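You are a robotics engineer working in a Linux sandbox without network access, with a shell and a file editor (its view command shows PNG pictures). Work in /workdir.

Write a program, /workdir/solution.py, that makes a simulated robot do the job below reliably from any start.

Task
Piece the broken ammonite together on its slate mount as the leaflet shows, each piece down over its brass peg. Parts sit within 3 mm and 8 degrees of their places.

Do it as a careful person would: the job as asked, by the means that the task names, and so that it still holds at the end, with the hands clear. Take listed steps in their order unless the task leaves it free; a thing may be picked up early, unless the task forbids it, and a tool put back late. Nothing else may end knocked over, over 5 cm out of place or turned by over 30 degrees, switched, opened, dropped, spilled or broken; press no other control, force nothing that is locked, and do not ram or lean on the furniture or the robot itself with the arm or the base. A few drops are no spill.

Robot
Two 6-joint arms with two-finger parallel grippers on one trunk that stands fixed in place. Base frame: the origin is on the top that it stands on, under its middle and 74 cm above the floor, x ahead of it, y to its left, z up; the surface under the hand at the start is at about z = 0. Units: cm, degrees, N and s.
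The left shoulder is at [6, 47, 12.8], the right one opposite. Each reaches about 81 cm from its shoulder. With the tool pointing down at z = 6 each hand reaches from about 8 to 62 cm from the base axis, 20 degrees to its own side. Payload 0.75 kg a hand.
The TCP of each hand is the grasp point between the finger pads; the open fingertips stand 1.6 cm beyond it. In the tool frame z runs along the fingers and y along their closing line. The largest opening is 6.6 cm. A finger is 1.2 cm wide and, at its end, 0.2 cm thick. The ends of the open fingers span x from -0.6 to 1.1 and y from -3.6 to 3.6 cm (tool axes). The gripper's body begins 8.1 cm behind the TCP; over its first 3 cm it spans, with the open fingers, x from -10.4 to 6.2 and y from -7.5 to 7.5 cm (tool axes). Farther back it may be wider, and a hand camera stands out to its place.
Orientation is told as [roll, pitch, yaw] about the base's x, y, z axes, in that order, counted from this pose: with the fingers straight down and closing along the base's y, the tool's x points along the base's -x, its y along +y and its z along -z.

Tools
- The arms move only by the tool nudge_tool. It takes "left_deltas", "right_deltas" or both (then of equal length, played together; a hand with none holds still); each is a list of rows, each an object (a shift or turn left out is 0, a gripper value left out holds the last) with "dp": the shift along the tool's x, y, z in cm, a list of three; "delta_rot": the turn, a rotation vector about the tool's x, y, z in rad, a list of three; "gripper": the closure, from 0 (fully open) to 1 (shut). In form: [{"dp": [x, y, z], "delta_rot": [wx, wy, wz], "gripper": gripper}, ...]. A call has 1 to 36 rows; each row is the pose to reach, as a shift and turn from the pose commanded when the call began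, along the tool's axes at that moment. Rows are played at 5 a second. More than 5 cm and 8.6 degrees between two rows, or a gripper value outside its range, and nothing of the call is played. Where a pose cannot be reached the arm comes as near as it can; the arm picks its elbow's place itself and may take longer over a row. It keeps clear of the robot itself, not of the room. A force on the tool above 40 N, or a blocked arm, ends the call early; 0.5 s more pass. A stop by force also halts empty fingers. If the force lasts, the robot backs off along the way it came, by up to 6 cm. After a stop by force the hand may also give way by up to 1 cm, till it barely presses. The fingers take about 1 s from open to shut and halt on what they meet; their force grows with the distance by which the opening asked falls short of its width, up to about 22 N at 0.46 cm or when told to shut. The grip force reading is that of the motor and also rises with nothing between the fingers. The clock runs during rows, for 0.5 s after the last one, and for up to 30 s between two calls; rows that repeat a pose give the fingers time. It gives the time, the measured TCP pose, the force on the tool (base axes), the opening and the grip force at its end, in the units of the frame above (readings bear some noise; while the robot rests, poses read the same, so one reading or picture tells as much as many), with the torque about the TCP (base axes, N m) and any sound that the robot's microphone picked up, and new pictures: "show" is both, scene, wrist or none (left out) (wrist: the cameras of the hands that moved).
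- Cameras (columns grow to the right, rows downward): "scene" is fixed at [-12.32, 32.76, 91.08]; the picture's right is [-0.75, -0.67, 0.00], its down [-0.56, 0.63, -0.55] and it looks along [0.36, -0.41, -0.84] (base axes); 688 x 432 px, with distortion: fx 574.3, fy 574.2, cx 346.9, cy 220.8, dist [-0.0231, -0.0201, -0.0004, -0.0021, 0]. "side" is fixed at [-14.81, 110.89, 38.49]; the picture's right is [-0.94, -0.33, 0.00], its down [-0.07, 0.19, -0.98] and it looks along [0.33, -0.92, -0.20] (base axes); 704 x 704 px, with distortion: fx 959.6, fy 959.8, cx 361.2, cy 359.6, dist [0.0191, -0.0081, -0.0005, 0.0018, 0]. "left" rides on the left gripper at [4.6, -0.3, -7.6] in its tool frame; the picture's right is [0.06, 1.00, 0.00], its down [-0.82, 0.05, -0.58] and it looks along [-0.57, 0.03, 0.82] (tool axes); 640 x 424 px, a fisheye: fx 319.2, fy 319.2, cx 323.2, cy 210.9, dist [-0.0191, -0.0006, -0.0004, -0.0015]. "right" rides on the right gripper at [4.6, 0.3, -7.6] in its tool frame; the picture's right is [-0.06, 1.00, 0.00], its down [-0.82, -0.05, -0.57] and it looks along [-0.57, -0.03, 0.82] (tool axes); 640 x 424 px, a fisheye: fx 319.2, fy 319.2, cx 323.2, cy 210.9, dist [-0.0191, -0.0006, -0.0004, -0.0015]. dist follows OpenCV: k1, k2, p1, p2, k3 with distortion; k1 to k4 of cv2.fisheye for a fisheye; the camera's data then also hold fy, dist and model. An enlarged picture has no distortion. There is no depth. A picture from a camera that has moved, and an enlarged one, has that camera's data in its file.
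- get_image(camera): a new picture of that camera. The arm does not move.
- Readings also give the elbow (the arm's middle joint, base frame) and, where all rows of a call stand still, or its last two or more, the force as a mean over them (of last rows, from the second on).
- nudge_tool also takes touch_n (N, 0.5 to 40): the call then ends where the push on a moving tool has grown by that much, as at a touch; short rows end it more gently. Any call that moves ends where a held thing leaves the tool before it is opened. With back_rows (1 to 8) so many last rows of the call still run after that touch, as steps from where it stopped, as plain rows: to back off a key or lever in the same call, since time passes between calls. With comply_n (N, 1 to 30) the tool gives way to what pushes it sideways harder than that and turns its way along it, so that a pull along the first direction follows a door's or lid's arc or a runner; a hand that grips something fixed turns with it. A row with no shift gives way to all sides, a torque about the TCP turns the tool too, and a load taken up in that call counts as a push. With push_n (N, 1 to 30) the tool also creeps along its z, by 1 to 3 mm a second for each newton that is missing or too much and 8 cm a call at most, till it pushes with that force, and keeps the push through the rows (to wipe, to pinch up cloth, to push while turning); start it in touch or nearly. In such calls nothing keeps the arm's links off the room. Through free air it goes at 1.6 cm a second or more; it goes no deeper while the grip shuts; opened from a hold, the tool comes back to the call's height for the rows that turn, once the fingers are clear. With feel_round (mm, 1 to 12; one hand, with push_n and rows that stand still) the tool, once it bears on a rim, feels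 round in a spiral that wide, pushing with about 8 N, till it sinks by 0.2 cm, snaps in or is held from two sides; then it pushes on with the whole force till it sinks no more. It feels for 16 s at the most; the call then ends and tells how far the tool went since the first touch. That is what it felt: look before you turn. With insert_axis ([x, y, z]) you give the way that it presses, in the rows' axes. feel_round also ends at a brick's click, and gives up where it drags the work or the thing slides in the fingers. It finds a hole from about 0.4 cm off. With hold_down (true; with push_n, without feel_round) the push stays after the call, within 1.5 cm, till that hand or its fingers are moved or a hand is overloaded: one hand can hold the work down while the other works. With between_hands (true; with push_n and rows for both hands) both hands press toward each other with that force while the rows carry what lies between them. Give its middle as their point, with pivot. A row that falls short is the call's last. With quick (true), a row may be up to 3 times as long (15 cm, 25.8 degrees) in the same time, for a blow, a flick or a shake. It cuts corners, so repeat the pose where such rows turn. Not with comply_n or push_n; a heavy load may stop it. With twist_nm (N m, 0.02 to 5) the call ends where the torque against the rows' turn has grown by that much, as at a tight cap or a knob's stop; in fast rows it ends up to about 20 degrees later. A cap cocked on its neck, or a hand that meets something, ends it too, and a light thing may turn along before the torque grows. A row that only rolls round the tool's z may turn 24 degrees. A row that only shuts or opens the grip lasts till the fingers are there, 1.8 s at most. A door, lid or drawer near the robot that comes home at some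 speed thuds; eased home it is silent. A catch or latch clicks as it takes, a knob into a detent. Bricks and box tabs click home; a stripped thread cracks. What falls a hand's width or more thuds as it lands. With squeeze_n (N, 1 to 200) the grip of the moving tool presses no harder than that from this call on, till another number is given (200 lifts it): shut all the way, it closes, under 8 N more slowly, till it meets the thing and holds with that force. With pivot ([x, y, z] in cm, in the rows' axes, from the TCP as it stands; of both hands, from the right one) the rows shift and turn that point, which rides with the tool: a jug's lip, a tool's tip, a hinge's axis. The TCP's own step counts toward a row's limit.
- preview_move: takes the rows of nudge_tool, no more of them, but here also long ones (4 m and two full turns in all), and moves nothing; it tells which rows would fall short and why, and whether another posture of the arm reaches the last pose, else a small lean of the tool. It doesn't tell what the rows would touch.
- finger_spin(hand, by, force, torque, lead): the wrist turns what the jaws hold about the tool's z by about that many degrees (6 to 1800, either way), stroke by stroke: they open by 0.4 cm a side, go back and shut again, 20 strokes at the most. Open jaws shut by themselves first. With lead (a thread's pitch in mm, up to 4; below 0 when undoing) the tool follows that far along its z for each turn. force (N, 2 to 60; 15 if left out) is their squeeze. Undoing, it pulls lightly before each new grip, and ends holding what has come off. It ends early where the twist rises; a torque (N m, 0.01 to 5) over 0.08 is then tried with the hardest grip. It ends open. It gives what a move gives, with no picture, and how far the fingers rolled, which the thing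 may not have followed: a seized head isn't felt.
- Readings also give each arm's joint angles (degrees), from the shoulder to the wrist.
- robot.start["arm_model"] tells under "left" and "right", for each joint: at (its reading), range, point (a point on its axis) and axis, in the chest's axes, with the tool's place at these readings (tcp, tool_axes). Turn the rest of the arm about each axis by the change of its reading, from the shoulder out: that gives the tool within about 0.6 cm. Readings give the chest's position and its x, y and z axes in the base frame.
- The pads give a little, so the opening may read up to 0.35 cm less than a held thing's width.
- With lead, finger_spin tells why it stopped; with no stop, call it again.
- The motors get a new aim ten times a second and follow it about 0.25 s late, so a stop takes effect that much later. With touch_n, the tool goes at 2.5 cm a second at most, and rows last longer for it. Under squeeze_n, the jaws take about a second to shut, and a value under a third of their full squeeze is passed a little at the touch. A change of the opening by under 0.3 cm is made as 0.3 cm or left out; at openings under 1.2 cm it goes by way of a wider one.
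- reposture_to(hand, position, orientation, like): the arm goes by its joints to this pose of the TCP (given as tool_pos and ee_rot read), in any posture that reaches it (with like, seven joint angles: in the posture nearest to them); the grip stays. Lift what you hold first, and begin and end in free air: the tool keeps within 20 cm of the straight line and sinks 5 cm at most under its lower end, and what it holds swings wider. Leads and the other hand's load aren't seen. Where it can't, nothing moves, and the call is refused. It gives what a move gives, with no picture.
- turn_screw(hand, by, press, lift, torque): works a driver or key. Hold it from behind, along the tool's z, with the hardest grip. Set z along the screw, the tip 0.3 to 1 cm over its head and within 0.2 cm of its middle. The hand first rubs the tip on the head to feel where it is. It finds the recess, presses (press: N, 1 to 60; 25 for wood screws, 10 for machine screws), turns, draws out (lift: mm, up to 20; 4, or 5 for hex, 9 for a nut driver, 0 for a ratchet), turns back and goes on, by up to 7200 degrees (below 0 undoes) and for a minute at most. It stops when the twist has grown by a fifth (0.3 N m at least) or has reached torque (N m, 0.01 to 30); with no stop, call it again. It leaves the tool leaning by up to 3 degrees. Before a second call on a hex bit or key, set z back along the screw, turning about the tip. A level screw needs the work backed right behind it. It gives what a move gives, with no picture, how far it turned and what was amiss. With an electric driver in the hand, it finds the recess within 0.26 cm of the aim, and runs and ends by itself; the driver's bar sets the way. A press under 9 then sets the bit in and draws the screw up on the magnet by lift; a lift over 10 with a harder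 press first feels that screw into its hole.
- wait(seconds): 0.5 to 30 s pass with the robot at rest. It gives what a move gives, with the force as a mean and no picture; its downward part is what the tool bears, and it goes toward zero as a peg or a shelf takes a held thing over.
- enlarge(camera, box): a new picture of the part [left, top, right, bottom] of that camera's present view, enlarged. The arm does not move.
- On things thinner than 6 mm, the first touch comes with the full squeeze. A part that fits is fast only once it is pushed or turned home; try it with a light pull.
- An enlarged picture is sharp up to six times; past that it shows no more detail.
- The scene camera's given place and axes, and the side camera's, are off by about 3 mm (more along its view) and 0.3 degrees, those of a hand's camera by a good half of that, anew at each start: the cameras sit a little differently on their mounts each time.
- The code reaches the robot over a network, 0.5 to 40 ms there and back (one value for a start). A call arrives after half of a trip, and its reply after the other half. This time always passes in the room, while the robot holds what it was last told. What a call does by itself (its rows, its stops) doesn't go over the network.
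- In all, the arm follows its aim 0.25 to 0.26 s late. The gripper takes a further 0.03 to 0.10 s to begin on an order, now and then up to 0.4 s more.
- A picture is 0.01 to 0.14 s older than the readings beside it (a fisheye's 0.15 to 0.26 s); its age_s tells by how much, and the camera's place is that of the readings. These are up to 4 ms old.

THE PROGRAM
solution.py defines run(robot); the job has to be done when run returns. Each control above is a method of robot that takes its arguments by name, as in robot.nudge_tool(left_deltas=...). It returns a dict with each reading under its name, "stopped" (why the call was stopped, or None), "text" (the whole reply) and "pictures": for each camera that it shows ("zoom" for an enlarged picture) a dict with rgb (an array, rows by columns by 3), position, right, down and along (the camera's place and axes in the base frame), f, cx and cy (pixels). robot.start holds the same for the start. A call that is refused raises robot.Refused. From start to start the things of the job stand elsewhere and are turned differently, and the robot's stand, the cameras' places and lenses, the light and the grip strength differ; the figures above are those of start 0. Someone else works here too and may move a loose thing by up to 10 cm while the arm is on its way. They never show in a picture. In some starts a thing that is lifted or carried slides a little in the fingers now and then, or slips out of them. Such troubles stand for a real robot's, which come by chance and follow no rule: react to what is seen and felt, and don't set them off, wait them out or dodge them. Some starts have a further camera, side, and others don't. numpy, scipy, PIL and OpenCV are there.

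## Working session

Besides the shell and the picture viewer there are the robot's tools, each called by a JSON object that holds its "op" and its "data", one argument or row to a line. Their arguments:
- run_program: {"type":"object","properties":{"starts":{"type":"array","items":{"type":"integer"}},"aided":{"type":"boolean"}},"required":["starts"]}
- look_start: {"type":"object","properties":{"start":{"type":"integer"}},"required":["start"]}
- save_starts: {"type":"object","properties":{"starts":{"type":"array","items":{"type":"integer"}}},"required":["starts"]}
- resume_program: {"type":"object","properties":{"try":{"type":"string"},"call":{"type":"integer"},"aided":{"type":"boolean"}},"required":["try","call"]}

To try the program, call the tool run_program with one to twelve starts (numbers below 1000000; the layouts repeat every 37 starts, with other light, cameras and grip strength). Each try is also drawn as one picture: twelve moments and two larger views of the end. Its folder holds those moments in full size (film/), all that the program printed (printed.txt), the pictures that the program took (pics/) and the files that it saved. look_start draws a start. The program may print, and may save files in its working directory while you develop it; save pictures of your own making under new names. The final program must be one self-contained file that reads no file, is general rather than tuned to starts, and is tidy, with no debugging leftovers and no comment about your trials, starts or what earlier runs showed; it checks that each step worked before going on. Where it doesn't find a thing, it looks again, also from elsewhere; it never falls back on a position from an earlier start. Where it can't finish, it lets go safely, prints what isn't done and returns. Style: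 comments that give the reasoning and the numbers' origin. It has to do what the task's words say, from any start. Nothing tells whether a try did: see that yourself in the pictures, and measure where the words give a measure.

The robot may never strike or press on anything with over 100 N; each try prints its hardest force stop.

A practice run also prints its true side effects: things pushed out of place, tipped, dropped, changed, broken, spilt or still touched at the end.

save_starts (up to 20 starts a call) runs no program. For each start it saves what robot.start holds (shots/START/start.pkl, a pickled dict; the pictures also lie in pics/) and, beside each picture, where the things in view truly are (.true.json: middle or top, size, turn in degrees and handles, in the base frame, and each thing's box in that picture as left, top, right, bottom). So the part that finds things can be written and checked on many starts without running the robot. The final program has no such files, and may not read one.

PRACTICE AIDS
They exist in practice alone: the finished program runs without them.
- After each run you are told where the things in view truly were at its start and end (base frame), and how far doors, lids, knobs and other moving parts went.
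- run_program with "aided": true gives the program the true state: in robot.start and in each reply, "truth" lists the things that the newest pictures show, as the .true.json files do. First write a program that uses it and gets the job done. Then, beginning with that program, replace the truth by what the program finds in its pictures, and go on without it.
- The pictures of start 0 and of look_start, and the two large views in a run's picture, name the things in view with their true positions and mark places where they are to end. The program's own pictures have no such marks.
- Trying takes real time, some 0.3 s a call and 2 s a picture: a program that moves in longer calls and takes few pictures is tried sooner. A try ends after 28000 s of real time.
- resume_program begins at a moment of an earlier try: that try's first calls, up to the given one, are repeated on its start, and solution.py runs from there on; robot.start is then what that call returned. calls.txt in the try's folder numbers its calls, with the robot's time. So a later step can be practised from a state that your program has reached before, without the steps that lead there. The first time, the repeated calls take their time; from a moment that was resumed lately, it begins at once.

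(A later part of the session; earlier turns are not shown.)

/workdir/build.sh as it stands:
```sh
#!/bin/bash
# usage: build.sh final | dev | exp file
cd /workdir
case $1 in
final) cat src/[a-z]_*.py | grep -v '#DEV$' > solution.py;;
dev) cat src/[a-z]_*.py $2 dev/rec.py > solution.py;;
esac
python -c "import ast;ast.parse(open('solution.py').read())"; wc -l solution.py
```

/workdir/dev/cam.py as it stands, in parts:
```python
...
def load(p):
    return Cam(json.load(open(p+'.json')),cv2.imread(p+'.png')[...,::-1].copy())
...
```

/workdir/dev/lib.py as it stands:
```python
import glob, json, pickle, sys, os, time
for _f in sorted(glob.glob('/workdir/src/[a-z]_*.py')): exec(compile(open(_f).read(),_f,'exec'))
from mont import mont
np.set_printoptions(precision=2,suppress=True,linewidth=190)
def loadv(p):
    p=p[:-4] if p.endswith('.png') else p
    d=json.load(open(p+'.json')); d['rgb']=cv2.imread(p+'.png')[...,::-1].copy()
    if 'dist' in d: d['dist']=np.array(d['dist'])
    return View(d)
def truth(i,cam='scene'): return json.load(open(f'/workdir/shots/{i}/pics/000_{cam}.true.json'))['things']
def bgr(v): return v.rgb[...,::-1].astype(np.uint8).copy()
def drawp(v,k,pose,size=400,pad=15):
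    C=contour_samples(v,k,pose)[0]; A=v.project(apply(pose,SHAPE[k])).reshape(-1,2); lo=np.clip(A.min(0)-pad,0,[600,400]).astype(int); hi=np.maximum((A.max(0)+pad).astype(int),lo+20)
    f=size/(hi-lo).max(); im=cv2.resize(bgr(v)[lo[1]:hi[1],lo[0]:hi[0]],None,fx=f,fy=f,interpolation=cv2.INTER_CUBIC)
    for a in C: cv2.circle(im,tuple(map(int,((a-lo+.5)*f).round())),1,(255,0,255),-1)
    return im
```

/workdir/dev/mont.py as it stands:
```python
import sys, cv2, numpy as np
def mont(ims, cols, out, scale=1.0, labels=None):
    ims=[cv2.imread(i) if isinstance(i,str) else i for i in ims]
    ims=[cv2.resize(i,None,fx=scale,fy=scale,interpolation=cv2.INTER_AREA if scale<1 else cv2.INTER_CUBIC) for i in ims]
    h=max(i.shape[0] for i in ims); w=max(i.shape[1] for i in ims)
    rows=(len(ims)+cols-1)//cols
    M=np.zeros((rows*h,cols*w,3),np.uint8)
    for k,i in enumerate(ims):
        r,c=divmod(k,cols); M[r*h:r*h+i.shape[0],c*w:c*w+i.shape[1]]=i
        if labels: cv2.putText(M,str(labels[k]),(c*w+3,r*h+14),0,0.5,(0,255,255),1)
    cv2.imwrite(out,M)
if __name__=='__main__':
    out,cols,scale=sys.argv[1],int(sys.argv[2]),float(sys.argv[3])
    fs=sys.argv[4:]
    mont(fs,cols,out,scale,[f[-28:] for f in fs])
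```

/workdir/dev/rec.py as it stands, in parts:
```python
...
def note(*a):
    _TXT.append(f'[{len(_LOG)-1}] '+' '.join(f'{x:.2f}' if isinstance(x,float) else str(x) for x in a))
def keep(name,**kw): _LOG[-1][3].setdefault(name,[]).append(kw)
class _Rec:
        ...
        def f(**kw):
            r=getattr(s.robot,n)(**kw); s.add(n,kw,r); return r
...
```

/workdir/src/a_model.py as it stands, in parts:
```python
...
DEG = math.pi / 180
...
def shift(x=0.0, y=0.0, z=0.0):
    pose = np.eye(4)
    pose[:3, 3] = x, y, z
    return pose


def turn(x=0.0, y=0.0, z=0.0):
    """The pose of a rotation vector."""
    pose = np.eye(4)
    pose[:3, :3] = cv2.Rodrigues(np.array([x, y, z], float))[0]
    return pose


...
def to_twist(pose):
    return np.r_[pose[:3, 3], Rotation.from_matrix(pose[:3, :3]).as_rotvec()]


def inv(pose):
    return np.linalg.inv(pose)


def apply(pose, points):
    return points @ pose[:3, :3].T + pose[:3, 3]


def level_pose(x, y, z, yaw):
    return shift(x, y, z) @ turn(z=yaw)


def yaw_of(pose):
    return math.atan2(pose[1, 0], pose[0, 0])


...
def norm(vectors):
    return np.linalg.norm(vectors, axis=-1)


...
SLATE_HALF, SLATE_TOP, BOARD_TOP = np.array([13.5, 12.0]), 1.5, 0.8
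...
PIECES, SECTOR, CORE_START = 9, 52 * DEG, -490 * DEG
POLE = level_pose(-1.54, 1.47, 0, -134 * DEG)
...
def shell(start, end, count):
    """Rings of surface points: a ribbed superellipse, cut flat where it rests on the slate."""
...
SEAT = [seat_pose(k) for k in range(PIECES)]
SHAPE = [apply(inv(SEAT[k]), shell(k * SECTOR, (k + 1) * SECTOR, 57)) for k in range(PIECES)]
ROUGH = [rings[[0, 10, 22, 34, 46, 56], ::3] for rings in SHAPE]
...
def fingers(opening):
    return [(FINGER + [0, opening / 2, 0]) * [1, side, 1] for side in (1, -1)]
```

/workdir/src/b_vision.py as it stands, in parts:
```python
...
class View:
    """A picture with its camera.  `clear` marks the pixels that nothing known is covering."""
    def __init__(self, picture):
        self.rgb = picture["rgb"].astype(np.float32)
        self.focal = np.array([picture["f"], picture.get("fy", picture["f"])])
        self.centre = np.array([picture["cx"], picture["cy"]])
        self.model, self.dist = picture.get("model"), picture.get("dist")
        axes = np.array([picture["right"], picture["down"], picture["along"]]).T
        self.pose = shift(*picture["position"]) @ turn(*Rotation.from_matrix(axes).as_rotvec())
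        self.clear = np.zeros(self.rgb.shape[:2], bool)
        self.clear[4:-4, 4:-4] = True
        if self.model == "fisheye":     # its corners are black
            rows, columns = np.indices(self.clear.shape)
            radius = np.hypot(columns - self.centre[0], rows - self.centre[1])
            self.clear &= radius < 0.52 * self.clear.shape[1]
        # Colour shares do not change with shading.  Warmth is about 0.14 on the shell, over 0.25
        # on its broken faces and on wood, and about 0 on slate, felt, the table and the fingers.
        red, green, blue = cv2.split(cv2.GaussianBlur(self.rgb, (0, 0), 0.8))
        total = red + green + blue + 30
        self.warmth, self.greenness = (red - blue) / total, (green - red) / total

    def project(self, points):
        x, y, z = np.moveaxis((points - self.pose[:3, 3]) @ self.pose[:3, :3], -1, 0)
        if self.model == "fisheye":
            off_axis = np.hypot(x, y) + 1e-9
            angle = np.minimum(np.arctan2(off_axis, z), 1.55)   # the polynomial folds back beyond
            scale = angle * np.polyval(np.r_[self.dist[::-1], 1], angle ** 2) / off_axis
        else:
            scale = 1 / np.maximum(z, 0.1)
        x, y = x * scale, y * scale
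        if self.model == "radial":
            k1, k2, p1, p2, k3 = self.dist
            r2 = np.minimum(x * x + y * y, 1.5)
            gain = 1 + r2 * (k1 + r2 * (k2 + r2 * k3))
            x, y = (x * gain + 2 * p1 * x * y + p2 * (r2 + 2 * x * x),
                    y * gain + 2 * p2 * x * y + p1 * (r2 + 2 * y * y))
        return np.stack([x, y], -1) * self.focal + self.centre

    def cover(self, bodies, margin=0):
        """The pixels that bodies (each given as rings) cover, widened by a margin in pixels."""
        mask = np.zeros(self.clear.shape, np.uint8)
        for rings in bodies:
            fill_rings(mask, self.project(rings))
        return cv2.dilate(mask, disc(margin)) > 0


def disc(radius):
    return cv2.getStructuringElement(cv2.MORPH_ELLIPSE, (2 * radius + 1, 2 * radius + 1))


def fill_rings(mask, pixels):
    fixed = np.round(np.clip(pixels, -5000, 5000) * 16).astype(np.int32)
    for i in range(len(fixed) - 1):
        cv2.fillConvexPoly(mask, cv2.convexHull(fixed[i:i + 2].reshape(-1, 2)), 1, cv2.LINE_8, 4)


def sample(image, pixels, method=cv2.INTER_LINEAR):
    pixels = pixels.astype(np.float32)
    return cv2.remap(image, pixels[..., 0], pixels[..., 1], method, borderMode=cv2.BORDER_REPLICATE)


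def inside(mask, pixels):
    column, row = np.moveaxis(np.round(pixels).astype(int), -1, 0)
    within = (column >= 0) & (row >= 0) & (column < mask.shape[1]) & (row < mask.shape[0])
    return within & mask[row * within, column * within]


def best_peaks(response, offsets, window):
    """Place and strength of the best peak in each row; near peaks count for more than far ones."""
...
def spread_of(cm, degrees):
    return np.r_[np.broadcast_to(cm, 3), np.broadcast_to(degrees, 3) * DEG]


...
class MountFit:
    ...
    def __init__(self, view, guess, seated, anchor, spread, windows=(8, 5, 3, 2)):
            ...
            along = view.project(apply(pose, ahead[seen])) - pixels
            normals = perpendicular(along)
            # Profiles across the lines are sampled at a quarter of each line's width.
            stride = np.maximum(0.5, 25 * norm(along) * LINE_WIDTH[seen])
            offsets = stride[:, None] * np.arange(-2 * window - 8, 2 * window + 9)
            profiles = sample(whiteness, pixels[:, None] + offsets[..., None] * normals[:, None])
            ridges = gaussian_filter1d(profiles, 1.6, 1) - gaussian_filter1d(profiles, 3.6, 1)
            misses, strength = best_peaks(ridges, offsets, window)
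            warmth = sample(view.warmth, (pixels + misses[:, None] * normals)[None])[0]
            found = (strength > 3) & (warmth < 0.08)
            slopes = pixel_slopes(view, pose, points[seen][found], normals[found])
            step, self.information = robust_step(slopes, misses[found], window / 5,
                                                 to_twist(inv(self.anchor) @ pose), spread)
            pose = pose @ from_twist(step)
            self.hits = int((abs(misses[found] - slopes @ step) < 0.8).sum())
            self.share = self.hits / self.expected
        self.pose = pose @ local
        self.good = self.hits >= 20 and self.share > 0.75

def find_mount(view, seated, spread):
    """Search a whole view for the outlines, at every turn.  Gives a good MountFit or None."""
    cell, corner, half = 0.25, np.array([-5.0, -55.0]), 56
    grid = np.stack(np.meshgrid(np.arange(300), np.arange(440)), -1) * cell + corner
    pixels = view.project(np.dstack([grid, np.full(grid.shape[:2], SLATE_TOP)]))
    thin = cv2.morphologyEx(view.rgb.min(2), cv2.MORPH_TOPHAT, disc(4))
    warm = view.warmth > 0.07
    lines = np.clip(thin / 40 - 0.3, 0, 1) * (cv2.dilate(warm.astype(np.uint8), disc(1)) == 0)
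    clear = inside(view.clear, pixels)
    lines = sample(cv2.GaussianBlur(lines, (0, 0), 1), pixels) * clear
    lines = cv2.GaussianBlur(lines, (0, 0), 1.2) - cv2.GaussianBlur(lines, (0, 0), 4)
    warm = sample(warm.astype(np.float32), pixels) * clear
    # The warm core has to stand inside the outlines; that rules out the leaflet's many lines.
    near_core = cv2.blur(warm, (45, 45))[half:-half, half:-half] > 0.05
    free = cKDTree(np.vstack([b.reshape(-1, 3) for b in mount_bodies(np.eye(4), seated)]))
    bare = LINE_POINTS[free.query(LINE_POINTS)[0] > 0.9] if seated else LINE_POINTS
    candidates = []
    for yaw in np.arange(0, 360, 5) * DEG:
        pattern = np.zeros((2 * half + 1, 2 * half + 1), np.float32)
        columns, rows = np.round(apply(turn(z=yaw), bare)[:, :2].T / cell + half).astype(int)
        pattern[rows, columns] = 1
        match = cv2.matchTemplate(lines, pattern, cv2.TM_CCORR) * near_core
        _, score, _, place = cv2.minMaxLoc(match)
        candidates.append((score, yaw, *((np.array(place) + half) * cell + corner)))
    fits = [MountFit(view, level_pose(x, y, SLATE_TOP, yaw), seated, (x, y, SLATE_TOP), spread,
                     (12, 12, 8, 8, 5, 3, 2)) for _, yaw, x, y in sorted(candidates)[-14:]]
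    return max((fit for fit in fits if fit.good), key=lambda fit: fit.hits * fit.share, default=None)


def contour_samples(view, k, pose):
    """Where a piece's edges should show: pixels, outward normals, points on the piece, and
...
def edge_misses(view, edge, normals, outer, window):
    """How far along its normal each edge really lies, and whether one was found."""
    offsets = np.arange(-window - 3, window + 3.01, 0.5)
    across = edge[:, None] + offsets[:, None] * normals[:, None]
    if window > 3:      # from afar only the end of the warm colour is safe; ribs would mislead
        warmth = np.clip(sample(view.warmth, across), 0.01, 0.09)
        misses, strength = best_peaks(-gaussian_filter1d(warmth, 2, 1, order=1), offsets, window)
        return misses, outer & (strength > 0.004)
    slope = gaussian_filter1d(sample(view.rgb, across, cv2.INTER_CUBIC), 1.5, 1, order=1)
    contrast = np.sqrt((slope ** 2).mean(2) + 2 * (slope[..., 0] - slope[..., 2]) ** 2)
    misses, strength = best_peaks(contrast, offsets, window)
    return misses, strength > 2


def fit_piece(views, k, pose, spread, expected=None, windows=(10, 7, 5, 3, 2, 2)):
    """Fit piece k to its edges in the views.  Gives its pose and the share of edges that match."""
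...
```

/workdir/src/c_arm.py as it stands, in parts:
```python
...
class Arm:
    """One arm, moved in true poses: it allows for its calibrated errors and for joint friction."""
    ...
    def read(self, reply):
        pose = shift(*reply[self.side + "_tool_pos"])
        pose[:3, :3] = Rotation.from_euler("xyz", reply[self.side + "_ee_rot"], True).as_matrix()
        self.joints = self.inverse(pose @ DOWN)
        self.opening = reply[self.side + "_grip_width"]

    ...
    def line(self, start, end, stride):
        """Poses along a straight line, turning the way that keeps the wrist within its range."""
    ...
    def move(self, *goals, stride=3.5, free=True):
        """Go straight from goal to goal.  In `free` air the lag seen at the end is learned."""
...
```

```bash
cd /workdir
cd dev; cat > t4.py <<'E'
from lib import *
ims=[];lab=[]
for i in range(40):
    s=pickle.load(open(f'../shots/{i}/start.pkl','rb'))
    class R: start=s
    out=[]
    for h in ('left','right'):
        a=Arm(R,h); v=View(s['pictures'][h]); fm=v.cover([apply(a.pose,r) for r in fingers(6.6)]); fm=(cv2.erode(fm.astype(np.uint8),disc(6))>0)&v.clear
        c=v.clear&~v.cover([apply(a.pose,r) for r in fingers(6.6)],6); c[200:]=False
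        w=v.warmth[c]; b=v.rgb.mean(2)[c]; g=v.greenness[c]
        m=v.rgb[fm].mean(0)
        out.append(np.r_[(m[0]-m[2])/m.sum(),np.percentile(w,[20,50,70]),np.median(w[g>.04]) if (g>.04).any() else 9,np.median(w[(g<.02)])])
        if h=='left': ims+= [np.vstack([bgr(v)[:230],cv2.applyColorMap(np.clip((v.warmth[:230]+.05)*850,0,255).astype(np.uint8),cv2.COLORMAP_TURBO)])]; lab.append(i)
    print(i,*[np.round(o*100) for o in out])
sel=range(0,40,2)
mont([ims[i] for i in sel],5,'v/a.png',.55,[lab[i] for i in sel])
E
python t4.py
```

```text
0 [-1. -4. -3. -2. -4. -2.] [ 2. -2. -0.  0. -2. -0.]
1 [5. 0. 2. 3. 0. 2.] [5. 1. 2. 4. 1. 3.]
2 [ 4. -0.  1.  2.  0.  2.] [6. 2. 3. 4. 2. 3.]
3 [ 2. -2. -1.  0. -2.  0.] [ 1. -2. -1.  0. -2. -1.]
4 [ 5. -1.  0.  2. -0.  2.] [ 4. -1.  0.  3. -1. 11.]
5 [ 3. -1.  0.  3. -1.  2.] [-1. -4. -3. -1. -3.  3.]
6 [5. 1. 3. 4. 1. 6.] [-0. -3. -1.  0. -2. -0.]
7 [ 3. -0.  1.  3. -0.  2.] [-2. -5. -4. -2. -4.  5.]
8 [ 1. -4. -3.  1. -4. 10.] [-1. -4. -2. -1. -4. -1.]
9 [6. 1. 3. 4. 2. 3.] [6. 2. 3. 4. 3. 3.]
10 [ 0. -4. -3. -2. -3. -1.] [ 0. -3. -2. -1. -2. -1.]
11 [6. 2. 3. 4. 2. 4.] [4. 0. 2. 3. 1. 2.]
12 [ 4. -1.  1.  2. -0.  2.] [4. 1. 2. 4. 1. 2.]
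13 [9. 2. 4. 5. 3. 5.] [ 3. -0.  1.  3.  0.  1.]
14 [ 3. -1. -0.  1. -1.  1.] [4. 0. 1. 2. 1. 1.]
15 [ 1. -3. -2. -1. -3. -1.] [-0. -4. -3. -2. -4. -2.]
16 [7. 2. 3. 4. 2. 4.] [6. 2. 3. 4. 3. 4.]
17 [ 2. -3. -1.  0. -2. -0.] [ 2. -2. -0.  1. -1.  0.]
18 [ 2. -4. -2.  1. -3.  1.] [ 0. -3. -2. -0. -3. -1.]
19 [ 6. -0.  2.  2.  0.  2.] [ 3. -1.  0.  1. -1.  0.]
20 [ 3. -1.  0.  2. -1.  2.] [ 2. -1.  1.  2. -0.  1.]
21 [7. 2. 4. 5. 2. 5.] [4. 0. 2. 3. 1. 2.]
22 [ 5. -1.  0.  1. -1.  1.] [ 2. -2. -1.  0. -2. -0.]
23 [ 5. -1. -0.  2. -1.  3.] [-0. -4. -2. -1. -3. -1.]
24 [ 4. -1.  1.  2. -1.  1.] [ 1. -2. -1.  0. -1. -0.]
25 [ 1. -3. -1. -1. -2. -1.] [ 1. -3. -2. -1. -2. -1.]
26 [5. 0. 1. 3. 0. 3.] [ 2. -1.  1.  2.  0.  1.]
27 [-0. -4. -3. -2. -4. -1.] [ 1. -3. -1.  0. -2. -1.]
28 [-0. -4. -2. -1. -4. -1.] [-1. -5. -3. -2. -4. -2.]
29 [ 2. -3. -2. -2. -3. -1.] [-1. -4. -3. -2. -4. -2.]
30 [ 7.  2.  2.  4.  2. 11.] [6. 1. 2. 4. 1. 3.]
31 [ 3. -2. -0.  0. -1.  0.] [ 3. -3. -1. -0. -2. -1.]
32 [-1. -4. -3. -2. -4. -2.] [ 1. -3. -1. -1. -2. -1.]
33 [ -8. -11. -10.  -9. -10.  14.] [ 1. -4. -2.  4. -4. 10.]
34 [-1. -4. -3. -2. -4.  4.] [-2. -6. -4. -3. -5.  8.]
35 [8. 2. 3. 5. 2. 4.] [ 5. -1.  1.  6. -0. 12.]
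36 [ 4. -1.  0.  2. -1.  1.] [ 2. -2. -0.  1. -1. -0.]
37 [5. 1. 3. 4. 2. 3.] [ 3. -0.  1.  2. -0.  1.]
38 [8. 1. 3. 4. 1. 3.] [ 3. -1.  0.  1. -1.  0.]
39 [-1. -3. -2. -1. -3. -1.] [ 1. -2. -0.  1. -1.  0.]
```

View /workdir/dev/v/a.png

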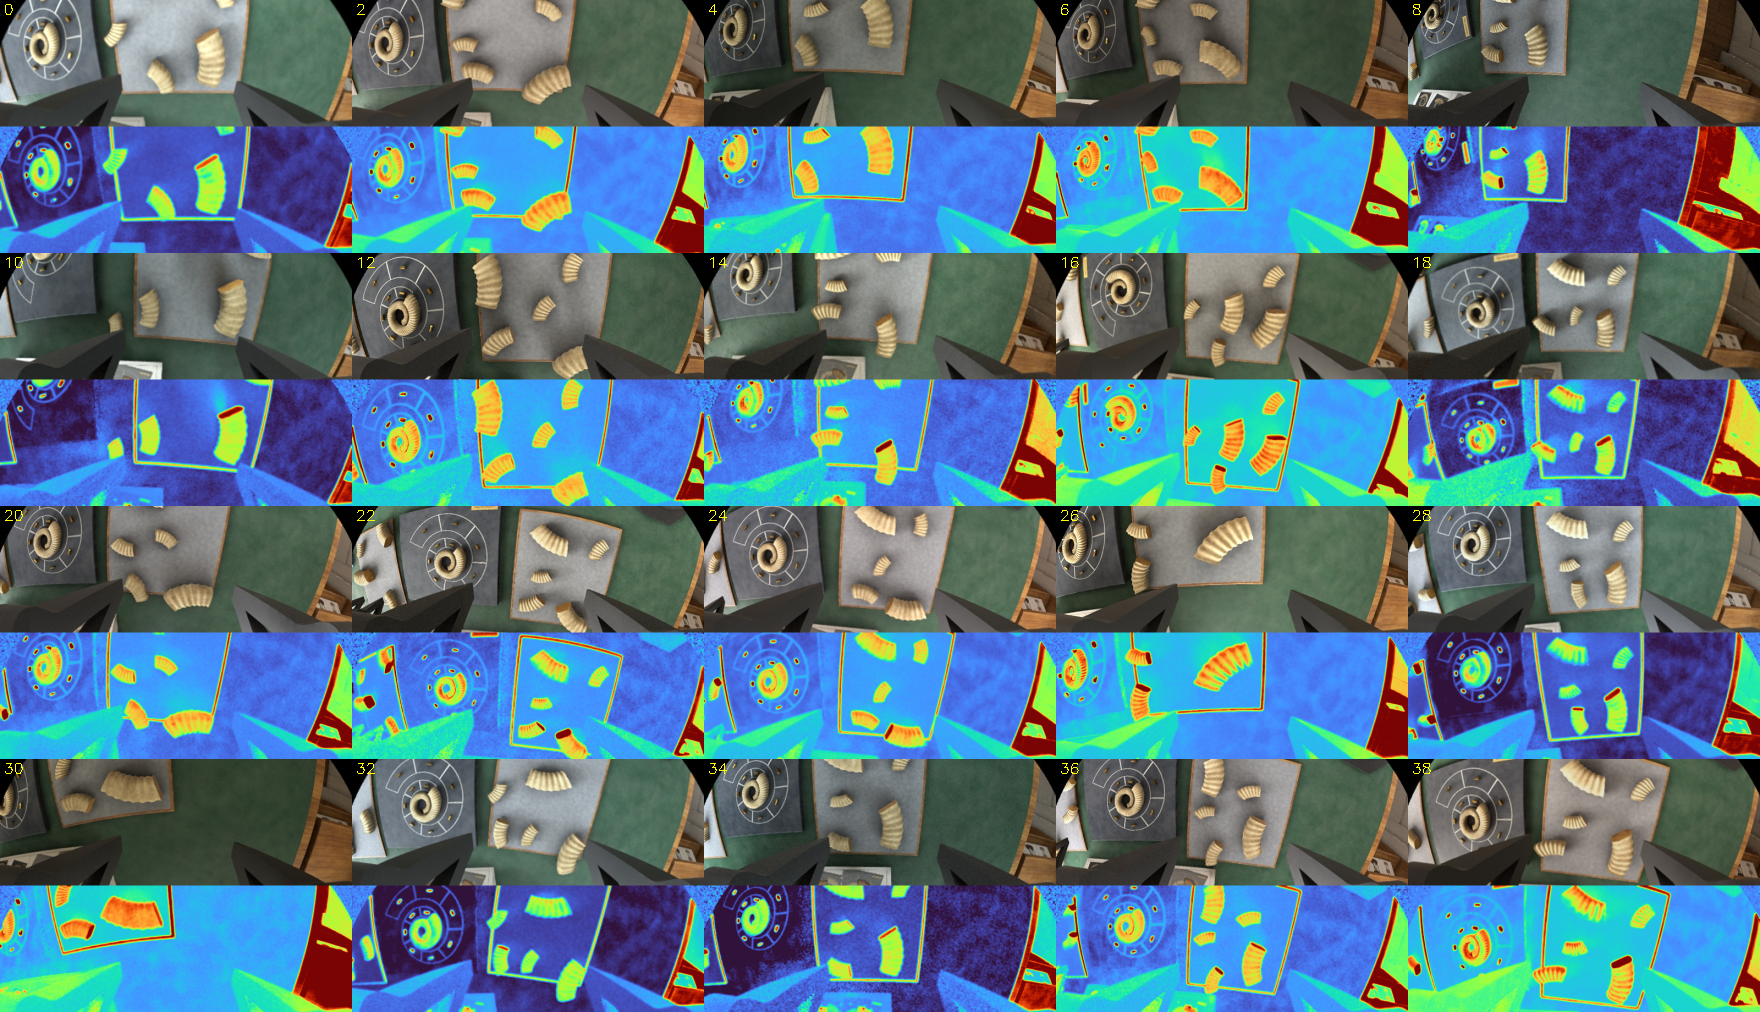

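```bash
cd /workdir; python - <<'E'
p='/workdir/src/b_vision.py'; s=open(p).read()
s=s.replace("""        # Colour shares do not change with shading.  Warmth is about 0.14 on the shell, over 0.25
        # on its broken faces and on wood, and about 0 on slate, felt, the table and the fingers.
        red, green, blue = cv2.split(cv2.GaussianBlur(self.rgb, (0, 0), 0.8))
        total = red + green + blue + 30
        self.warmth, self.greenness = (red - blue) / total, (green - red) / total
""","""        # Colour shares do not change with shading.  Counted from the picture's coolest parts, warmth
        # is 0.13 and more on shell, brass and wood, and under 0.06 on slate, felt and the table.
        red, green, blue = cv2.split(cv2.GaussianBlur(self.rgb, (0, 0), 0.8))
        warmth = (red - blue) / (red + green + blue + 30)
        warmth -= np.percentile(warmth[self.clear], 15)
        self.warm = np.clip((warmth - 0.09) / 0.04, -1, 1).astype(np.float32)
""")
s=s.replace("""            warmth = sample(view.warmth, (pixels + misses[:, None] * normals)[None])[0]
            found = (strength > 3) & (warmth < 0.08)
""","""            warm = sample(view.warm, (pixels + misses[:, None] * normals)[None])[0]
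            found = (strength > 3) & (warm < 0.3)
""")
s=s.replace("warm = view.warmth > 0.07","warm = view.warm > 0.3")
s=s.replace("""        warmth = np.clip(sample(view.warmth, across), 0.01, 0.09)
        misses, strength = best_peaks(-gaussian_filter1d(warmth, 2, 1, order=1), offsets, window)
        return misses, outer & (strength > 0.004)
""","""        cooling = -gaussian_filter1d(sample(view.warm, across), 2, 1, order=1)
        misses, strength = best_peaks(cooling, offsets, window)
        return misses, outer & (strength > 0.1)
""")
s=s.rstrip('\n')+'''


def spot_pieces(view, kinds, centre, extent):
    """Warm shapes within `extent` of a point that look like pieces of these kinds.

    Gives a list for each shape, of the (k, rough pose) that it might be.
    """
    cell, plane, half = 0.2, 2.5, 42
    steps, eye = np.arange(-extent - half * cell, extent + half * cell, cell), view.pose[:3, 3]
    grid = np.stack(np.meshgrid(steps + centre[0], steps + centre[1]), -1)
    pixels = view.project(np.dstack([grid, np.full(grid.shape[:2], plane)]))
    clear = inside(view.clear, pixels)
    # The opening wipes out the boards' wooden rims, which are narrower than any piece.
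    warm = cv2.morphologyEx(sample(view.warm, pixels) * clear, cv2.MORPH_CLOSE, disc(1))
    warm = np.where(clear, cv2.morphologyEx(warm, cv2.MORPH_OPEN, disc(3)), 0).astype(np.float32)
    blobs = cv2.connectedComponentsWithStats((warm[half:-half, half:-half] > 0).astype(np.uint8))[2]
    shapes = []
    for left, top, width, height, area in blobs[1:]:
        if not 4 < area * cell ** 2 < 200:
            continue
        patch = warm[top:top + height + 2 * half, left:left + width + 2 * half]
        places = grid[top + half:top + half + height, left + half:left + half + width]
        middle = places.mean((0, 1))
        trials = [(k, level_pose(*middle, BOARD_TOP, yaw))
                  for k in kinds for yaw in np.arange(0, 360, 12) * DEG]
        scores = []
        for k, pose in trials:
            rays = apply(pose, ROUGH[k]) - eye
            shadow = eye[:2] + rays[..., :2] * (plane - eye[2]) / rays[..., 2:]
            body = np.zeros((2 * half + 1, 2 * half + 1), np.uint8)
            fill_rings(body, (shadow - middle) / cell + half)
            rim = cv2.dilate(body, disc(2)) - body
            pattern = (body / max(body.sum(), 1) - rim / max(rim.sum(), 1)).astype(np.float32)
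            scores.append(cv2.matchTemplate(patch, pattern / 2, cv2.TM_CCORR))
        scores = np.array(scores)
        while scores.max() > 0.6:
            apart = norm(places - places.reshape(-1, 2)[scores.max(0).argmax()])
            near = np.where(apart < 1.5, scores, 0).reshape(len(trials), -1)
            order = np.argsort(-near.max(1))
            shapes.append([])
            for i in order[near.max(1)[order] > near.max() - 0.12]:
                k, pose = trials[i]
                if all(k != j or pose[:3, 0] @ other[:3, 0] < 0.8 for j, other in shapes[-1]):
                    shapes[-1].append((k, shift(*places.reshape(-1, 2)[near[i].argmax()] - middle) @ pose))
            scores[:, apart < 2.2] = 0
    return shapes

'''
open(p,'w').write(s)
E
cat >> dev/lib.py <<'E'
def runviews(d):
    """yield (index, View with the pose the program used, log extras)"""
    log=pickle.load(open(f'/workdir/runs/{d}/log.pkl','rb'))
    files=sorted(f for f in glob.glob(f'/workdir/runs/{d}/pics/*.png') if '/000_' not in f)
    files.sort(key=lambda f:int(os.path.basename(f).split('_')[0]))
    ent=[(i,l) for i,l in enumerate(log) if i and l[2]['pictures']]
    assert len(files)==len(ent),(len(files),len(ent))
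    return log,{i:f for (i,l),f in zip(ent,files)}
def getview(log,files,i):
    v=loadv(files[i]); e=log[i][3]['view'][0]; v.pose=e['pose']; v.tool=e['tool']
    v.clear&=~v.cover([apply(e['tool'],r) for r in fingers(e['opening'])],6); return v
E
cd dev; cat > t5.py <<'E'
from lib import *
SZ=[4.5,5.0,5.6,6.2,6.9,7.6,8.5,9.4,10.4]
out=[];ims=[]
for d in ('006_start0','006_start3'):
    log,files=runviews(d); G={}
    for i in files:
        if 'piece' in log[i][3]:
            t=log[i][3]['piece'][0]['t']; k=int(np.argmin(abs(np.array(SZ)-t['size'][0]))); G.setdefault(k,[t]).append(getview(log,files,i))
    for k in sorted(G):
        t,*V=G[k]; t0=time.time(); sh=spot_pieces(V[0],range(9),t['centre'],3); t1=time.time()
        fits=[(j,*fit_piece(V[:1],j,p,spread_of([1,1,.3],[3,3,15]))) for j,p in sh[0]]
        print(k,len(sh),round(t1-t0,2),round(time.time()-t1,2),t['yaw'],[(j,round(yaw_of(p)/DEG),round(float(p[2,3]),2),round(float(s),2)) for j,p,s in fits])
        p=max([f for f in fits if f[0]==k],key=lambda f:f[2])[1]
        p,s=fit_piece(V[::2],k,p,spread_of(1,10)); print('   ',to_twist(turn(z=-yaw_of(p))@p)[2:5]/[1,DEG,DEG],s)
        for v in V[1::2]:
            q,s=fit_piece([v],k,p,spread_of(.1,1),windows=(7,5,3,2)); out.append((k,v,q))
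        if d[-1]=='0': ims.append(drawp(v,k,q,500))
pickle.dump([(k,v.__dict__,q) for k,v,q in out],open('/tmp/pv.pkl','wb'))
mont(ims,3,'v/a.png')
E
python t5.py
```

```text
0 1 0.17 0.06 -33.0 [(0, 147, 0.84, 0.86), (1, 146, -0.65, 0.75), (0, -39, 0.92, 0.22), (1, -38, 0.45, 0.25)]
    [ 0.67 -1.01  0.69] 0.8685015290519877
1 1 0.17 0.04 46.0 [(1, -134, 0.66, 0.93), (0, -134, 1.82, 0.93), (1, 29, 0.62, 0.3)]
    [ 0.68 -2.1  -0.6 ] 0.7848837209302325Traceback (most recent call last):
  File "/workdir/dev/t5.py", line 11, in <module>
    fits=[(j,*fit_piece(V[:1],j,p,spread_of([1,1,.3],[3,3,15]))) for j,p in sh[0]]
                                                                            ~~^^^
IndexError: list index out of range
```

View /workdir/dev/v/a.png

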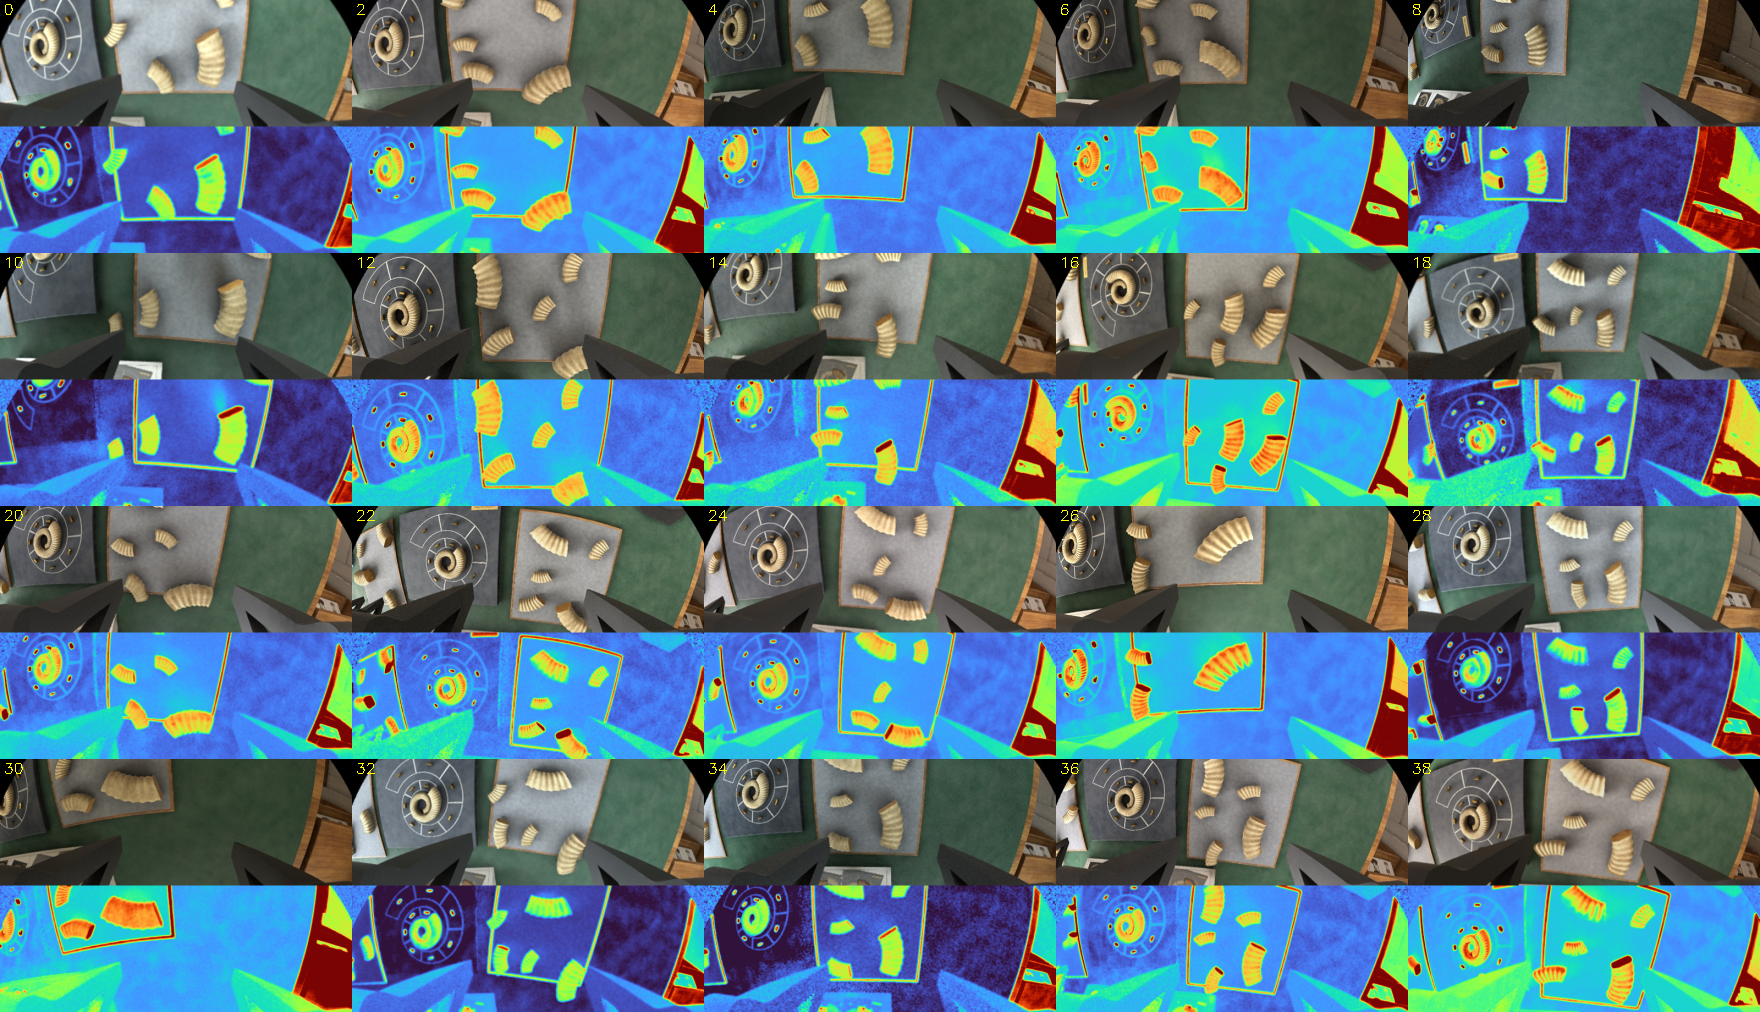

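```bash
cd /workdir/dev; cat > t6.py <<'E'
from lib import *
d=sys.argv[1]; log,files=runviews(d); ims=[]
for i in map(int,sys.argv[2:]):
    i=min(files,key=lambda j:abs(j-i)); v=getview(log,files,i)
    w=cv2.applyColorMap(((v.warm*v.clear+1)*127).astype(np.uint8),cv2.COLORMAP_TURBO); ims.append(np.vstack([bgr(v),w])); print(i,files[i])
mont(ims,min(4,len(ims)),'v/a.png',.5)
E
python t6.py 006_start0 99 100 103
```

```text
99 /workdir/runs/006_start0/pics/119_right.png
100 /workdir/runs/006_start0/pics/120_zoom.png
103 /workdir/runs/006_start0/pics/124_zoom.png
```

View /workdir/dev/v/a.png

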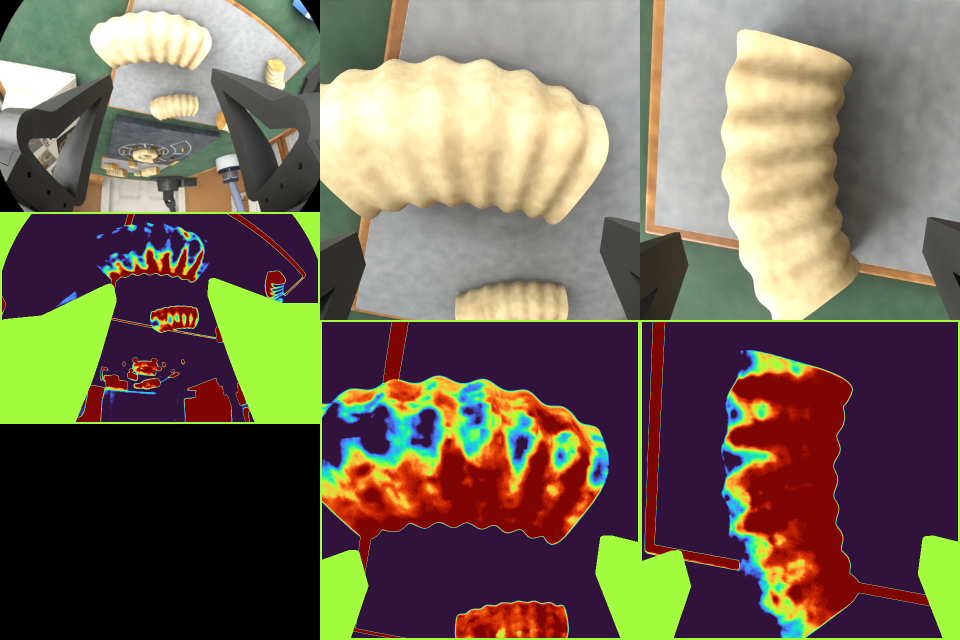

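```bash
cd /workdir/dev; cat > t7.py <<'E'
from lib import *
ims=[]
for d in ('006_start0','006_start3'):
  log,files=runviews(d)
  for side in ('left','right'):
    for zoom in (0,1):
      H=np.zeros((140,256))
      for i in files:
        if log[i][3]['view'][0]['side']!=side or ('zoom' in files[i])!=zoom or 'piece' not in log[i][3]: continue
        v=getview(log,files,i); r,g,b=cv2.split(cv2.GaussianBlur(v.rgb,(0,0),.8)); c=v.clear.copy()
        base=np.percentile(((r-b)/(r+g+b+30))[c],15)
        if not zoom: c[220:]=False
        H+=np.histogram2d((r-b-base*(r+g+b+30))[c],((r+g+b)/3)[c],[np.arange(-20,121),np.arange(257)])[0]
      im=cv2.resize(cv2.applyColorMap((np.log1p(H)/np.log1p(H.max())*255).astype(np.uint8),cv2.COLORMAP_TURBO)[::-1],None,fx=1.5,fy=2)
      for y in (0,20,40,60): cv2.line(im,(0,(120-y)*2),(400,(120-y)*2),(255,255,255))
      ims.append(im)
mont(ims,4,'v/a.png')
E
python t7.py
```

```text
(no output)
```

View /workdir/dev/v/a.png

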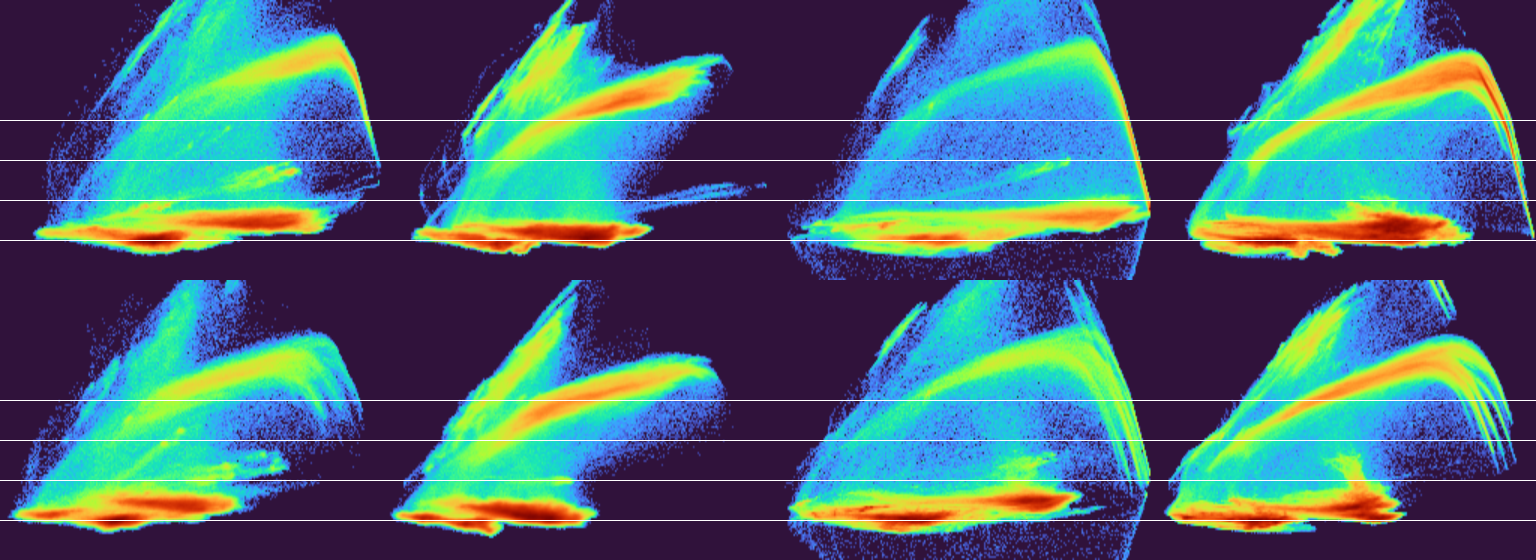

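```bash
cd /workdir; python - <<'E'
p='/workdir/src/b_vision.py'; s=open(p).read()
a=s.index("        # Colour shares do not"); b=s.index("    def project")
s=s[:a]+"""        # `warm` is 1 on shell, brass and wood and -1 on slate, felt and the table.  It goes by red
        # minus blue, less the picture's colour cast; the divide lies midway between the values
        # measured on shell and on felt at each brightness.  Burnt-out pixels tell nothing.
        red, green, blue = cv2.split(cv2.GaussianBlur(self.rgb, (0, 0), 0.8))
        brightness = (red + green + blue) / 3
        cast = np.percentile(((red - blue) / (brightness + 10))[self.clear], 15) * (brightness + 10)
        divide = np.interp(brightness, [0, 110, 220, 255], [12, 40, 44, 22])
        warm = np.clip(2.5 * ((red - blue - cast) / divide - 1), -1, 1)
        self.warm = (warm * np.clip((252 - brightness) / 8, 0, 1)).astype(np.float32)

"""+s[b:]
s=s.replace("(warm < 0.3)","(warm < 0.6)").replace("view.warm > 0.3","view.warm > 0.6")
open(p,'w').write(s)
E
cd dev; python t5.py
```

```text
0 1 0.17 0.05 -33.0 [(0, 147, 0.81, 0.88), (1, 147, -0.64, 0.77), (0, -35, 0.45, 0.24), (1, -37, 0.28, 0.31)]
    [ 0.67 -1.11  0.67] 0.8837920489296636
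1 1 0.16 0.04 46.0 [(1, -134, 0.66, 0.92), (0, -134, 1.82, 0.92), (1, 29, 0.65, 0.28)]
    [ 0.68 -1.68 -0.42] 0.7936046511627907
2 1 0.17 0.07 -30.0 [(2, 150, 0.81, 0.78), (2, -20, 0.72, 0.35), (1, 150, 2.06, 0.82), (3, 149, -0.0, 0.59), (3, -22, 0.56, 0.24)]
    [ 0.7  -0.42  0.45] 0.7024128686327078
3 1 0.18 0.03 39.0 [(3, -141, 0.76, 0.72), (4, -140, -0.04, 0.5)]
    [ 0.71 -0.94 -0.93] 0.5686746987951807
4 1 0.17 0.06 -146.0 [(4, 34, 0.87, 0.54), (5, -138, 0.66, 0.25), (3, 34, 2.11, 0.5), (5, 33, -0.02, 0.46)]
    [ 0.72 -0.87  0.43] 0.521551724137931
5 1 0.18 0.06 166.0 [(5, -14, 0.89, 0.65), (6, -15, -0.42, 0.64), (4, -15, 1.83, 0.78), (4, 167, 0.57, 0.36)]
    [ 0.77 -1.04 -0.51] 0.5301455301455301
6 1 0.18 0.03 -110.0 [(6, 70, 0.88, 0.61), (7, 70, -0.64, 0.59)]
    [0.71 0.36 0.37] 0.4962264150943396
7 1 0.18 0.03 10.0 [(7, -169, 0.85, 0.4), (8, -169, 0.04, 0.36)]
    [ 0.72 -1.33 -1.82] 0.4228187919463087
8 1 0.17 0.02 -158.0 [(8, 23, 0.91, 0.42)]
    [0.76 0.   0.63] 0.4054834054834055
0 1 0.17 0.03 60.0 [(0, -120, 0.6, 0.99), (0, 44, 0.58, 0.29)]
    [ 0.67 -0.11 -0.32] 0.7850467289719626
1 1 0.16 0.07 160.0 [(1, -20, 0.66, 0.96), (1, 175, 1.01, 0.34), (2, 159, 0.14, 0.31), (0, -20, 1.91, 0.89), (2, -18, -0.65, 0.85)]
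    [ 0.68 -1.31  0.07] 0.8392857142857143
2 1 0.18 0.07 -27.0 [(1, 152, 1.91, 0.84), (2, 152, 0.78, 0.83), (2, -22, 0.5, 0.34), (3, 152, -0.58, 0.75), (3, -33, 0.45, 0.32)]
    [ 0.66 -0.64  0.01] 0.7329700272479565
3 1 0.18 0.07 138.0 [(3, -42, 0.66, 0.6), (2, -40, 1.74, 0.76), (4, 147, 0.48, 0.23), (3, 149, 1.07, 0.27), (4, -43, -0.64, 0.65)]
    [ 0.73 -0.42 -1.24] 0.5848375451263538
4 1 0.17 0.03 16.0 [(4, -165, 0.75, 0.55), (5, -164, -0.65, 0.5)]
    [ 0.61 -3.06  2.18] 0.5145413870246085
5 1 0.18 0.03 130.0 [(5, -51, 0.94, 0.62), (6, -51, -0.54, 0.59)]
    [ 0.79  2.32 -0.78] 0.46
6 1 0.18 0.02 -110.0 [(6, 70, 0.73, 0.58)]
    [ 0.71  1.2  -0.  ] 0.5381818181818182
7 1 0.18 0.02 133.0 [(7, -47, 0.91, 0.53)]
    [ 0.65 -0.73  3.03] 0.45439469320066334
8 1 0.18 0.02 169.0 [(8, -12, 0.6, 0.49)]
    [0.53 1.88 2.77] 0.4152542372881356
```

```bash
cd /workdir
cd dev; cat > t8.py <<'E'
from lib import *
import lib
D=[]
for k,d,q in pickle.load(open('/tmp/pv.pkl','rb')):
    v=View.__new__(View); v.__dict__.update(d); D.append([k,v,q])
lib.RIB_DEPTH=0
for k in range(9): SHAPE[k]=apply(inv(SEAT[k]),shell(k*SECTOR,(k+1)*SECTOR,157))
A=[];M=[];K=[]
for k,v,q in D:
    q,_=fit_piece([v],k,q,spread_of(.1,.5),windows=(12,12,10))
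    e,n,p,o=contour_samples(v,k,q); m,f=edge_misses(v,e,n,o,12)
    P=apply(inv(POLE)@SEAT[k],p); a=np.arctan2(P[:,1],P[:,0]); a=(a-(k+.5)*SECTOR+np.pi)%(2*np.pi)-np.pi
    ok=f&(abs(a)<23*DEG); A+=list(a[ok]+(k+.5)*SECTOR); M+=list(m[ok]-np.median(m[ok])); K+=[k]*ok.sum()
A,M,K=map(np.array,(A,M,K))
Ns=np.arange(40,56,.02); z=np.array([np.mean(M*np.exp(-1j*N*A)) for N in Ns]); i=abs(z).argmax(); print(Ns[i],abs(z[i]),np.angle(z[i]))
N=round(Ns[i])
for k in range(9):
    z=np.mean((M*np.exp(-1j*N*A))[K==k]); zz=np.array([np.mean((M*np.exp(-1j*n*A))[K==k]) for n in Ns]); print(k,round(abs(z),2),round(np.angle(z),2),Ns[abs(zz).argmax()])
E
python t8.py
```

```text
48.46000000000132 1.8965700026284429 0.004141061096510811
0 1.13 0.21 48.44000000000132
1 1.24 0.61 48.70000000000136
2 1.27 1.14 48.50000000000133
3 1.57 1.48 48.420000000001316
4 1.74 1.86 48.70000000000136
5 1.69 2.3 48.600000000001344
6 1.93 2.78 48.90000000000139
7 2.37 3.13 48.800000000001376
8 2.48 -2.74 49.060000000001416
```

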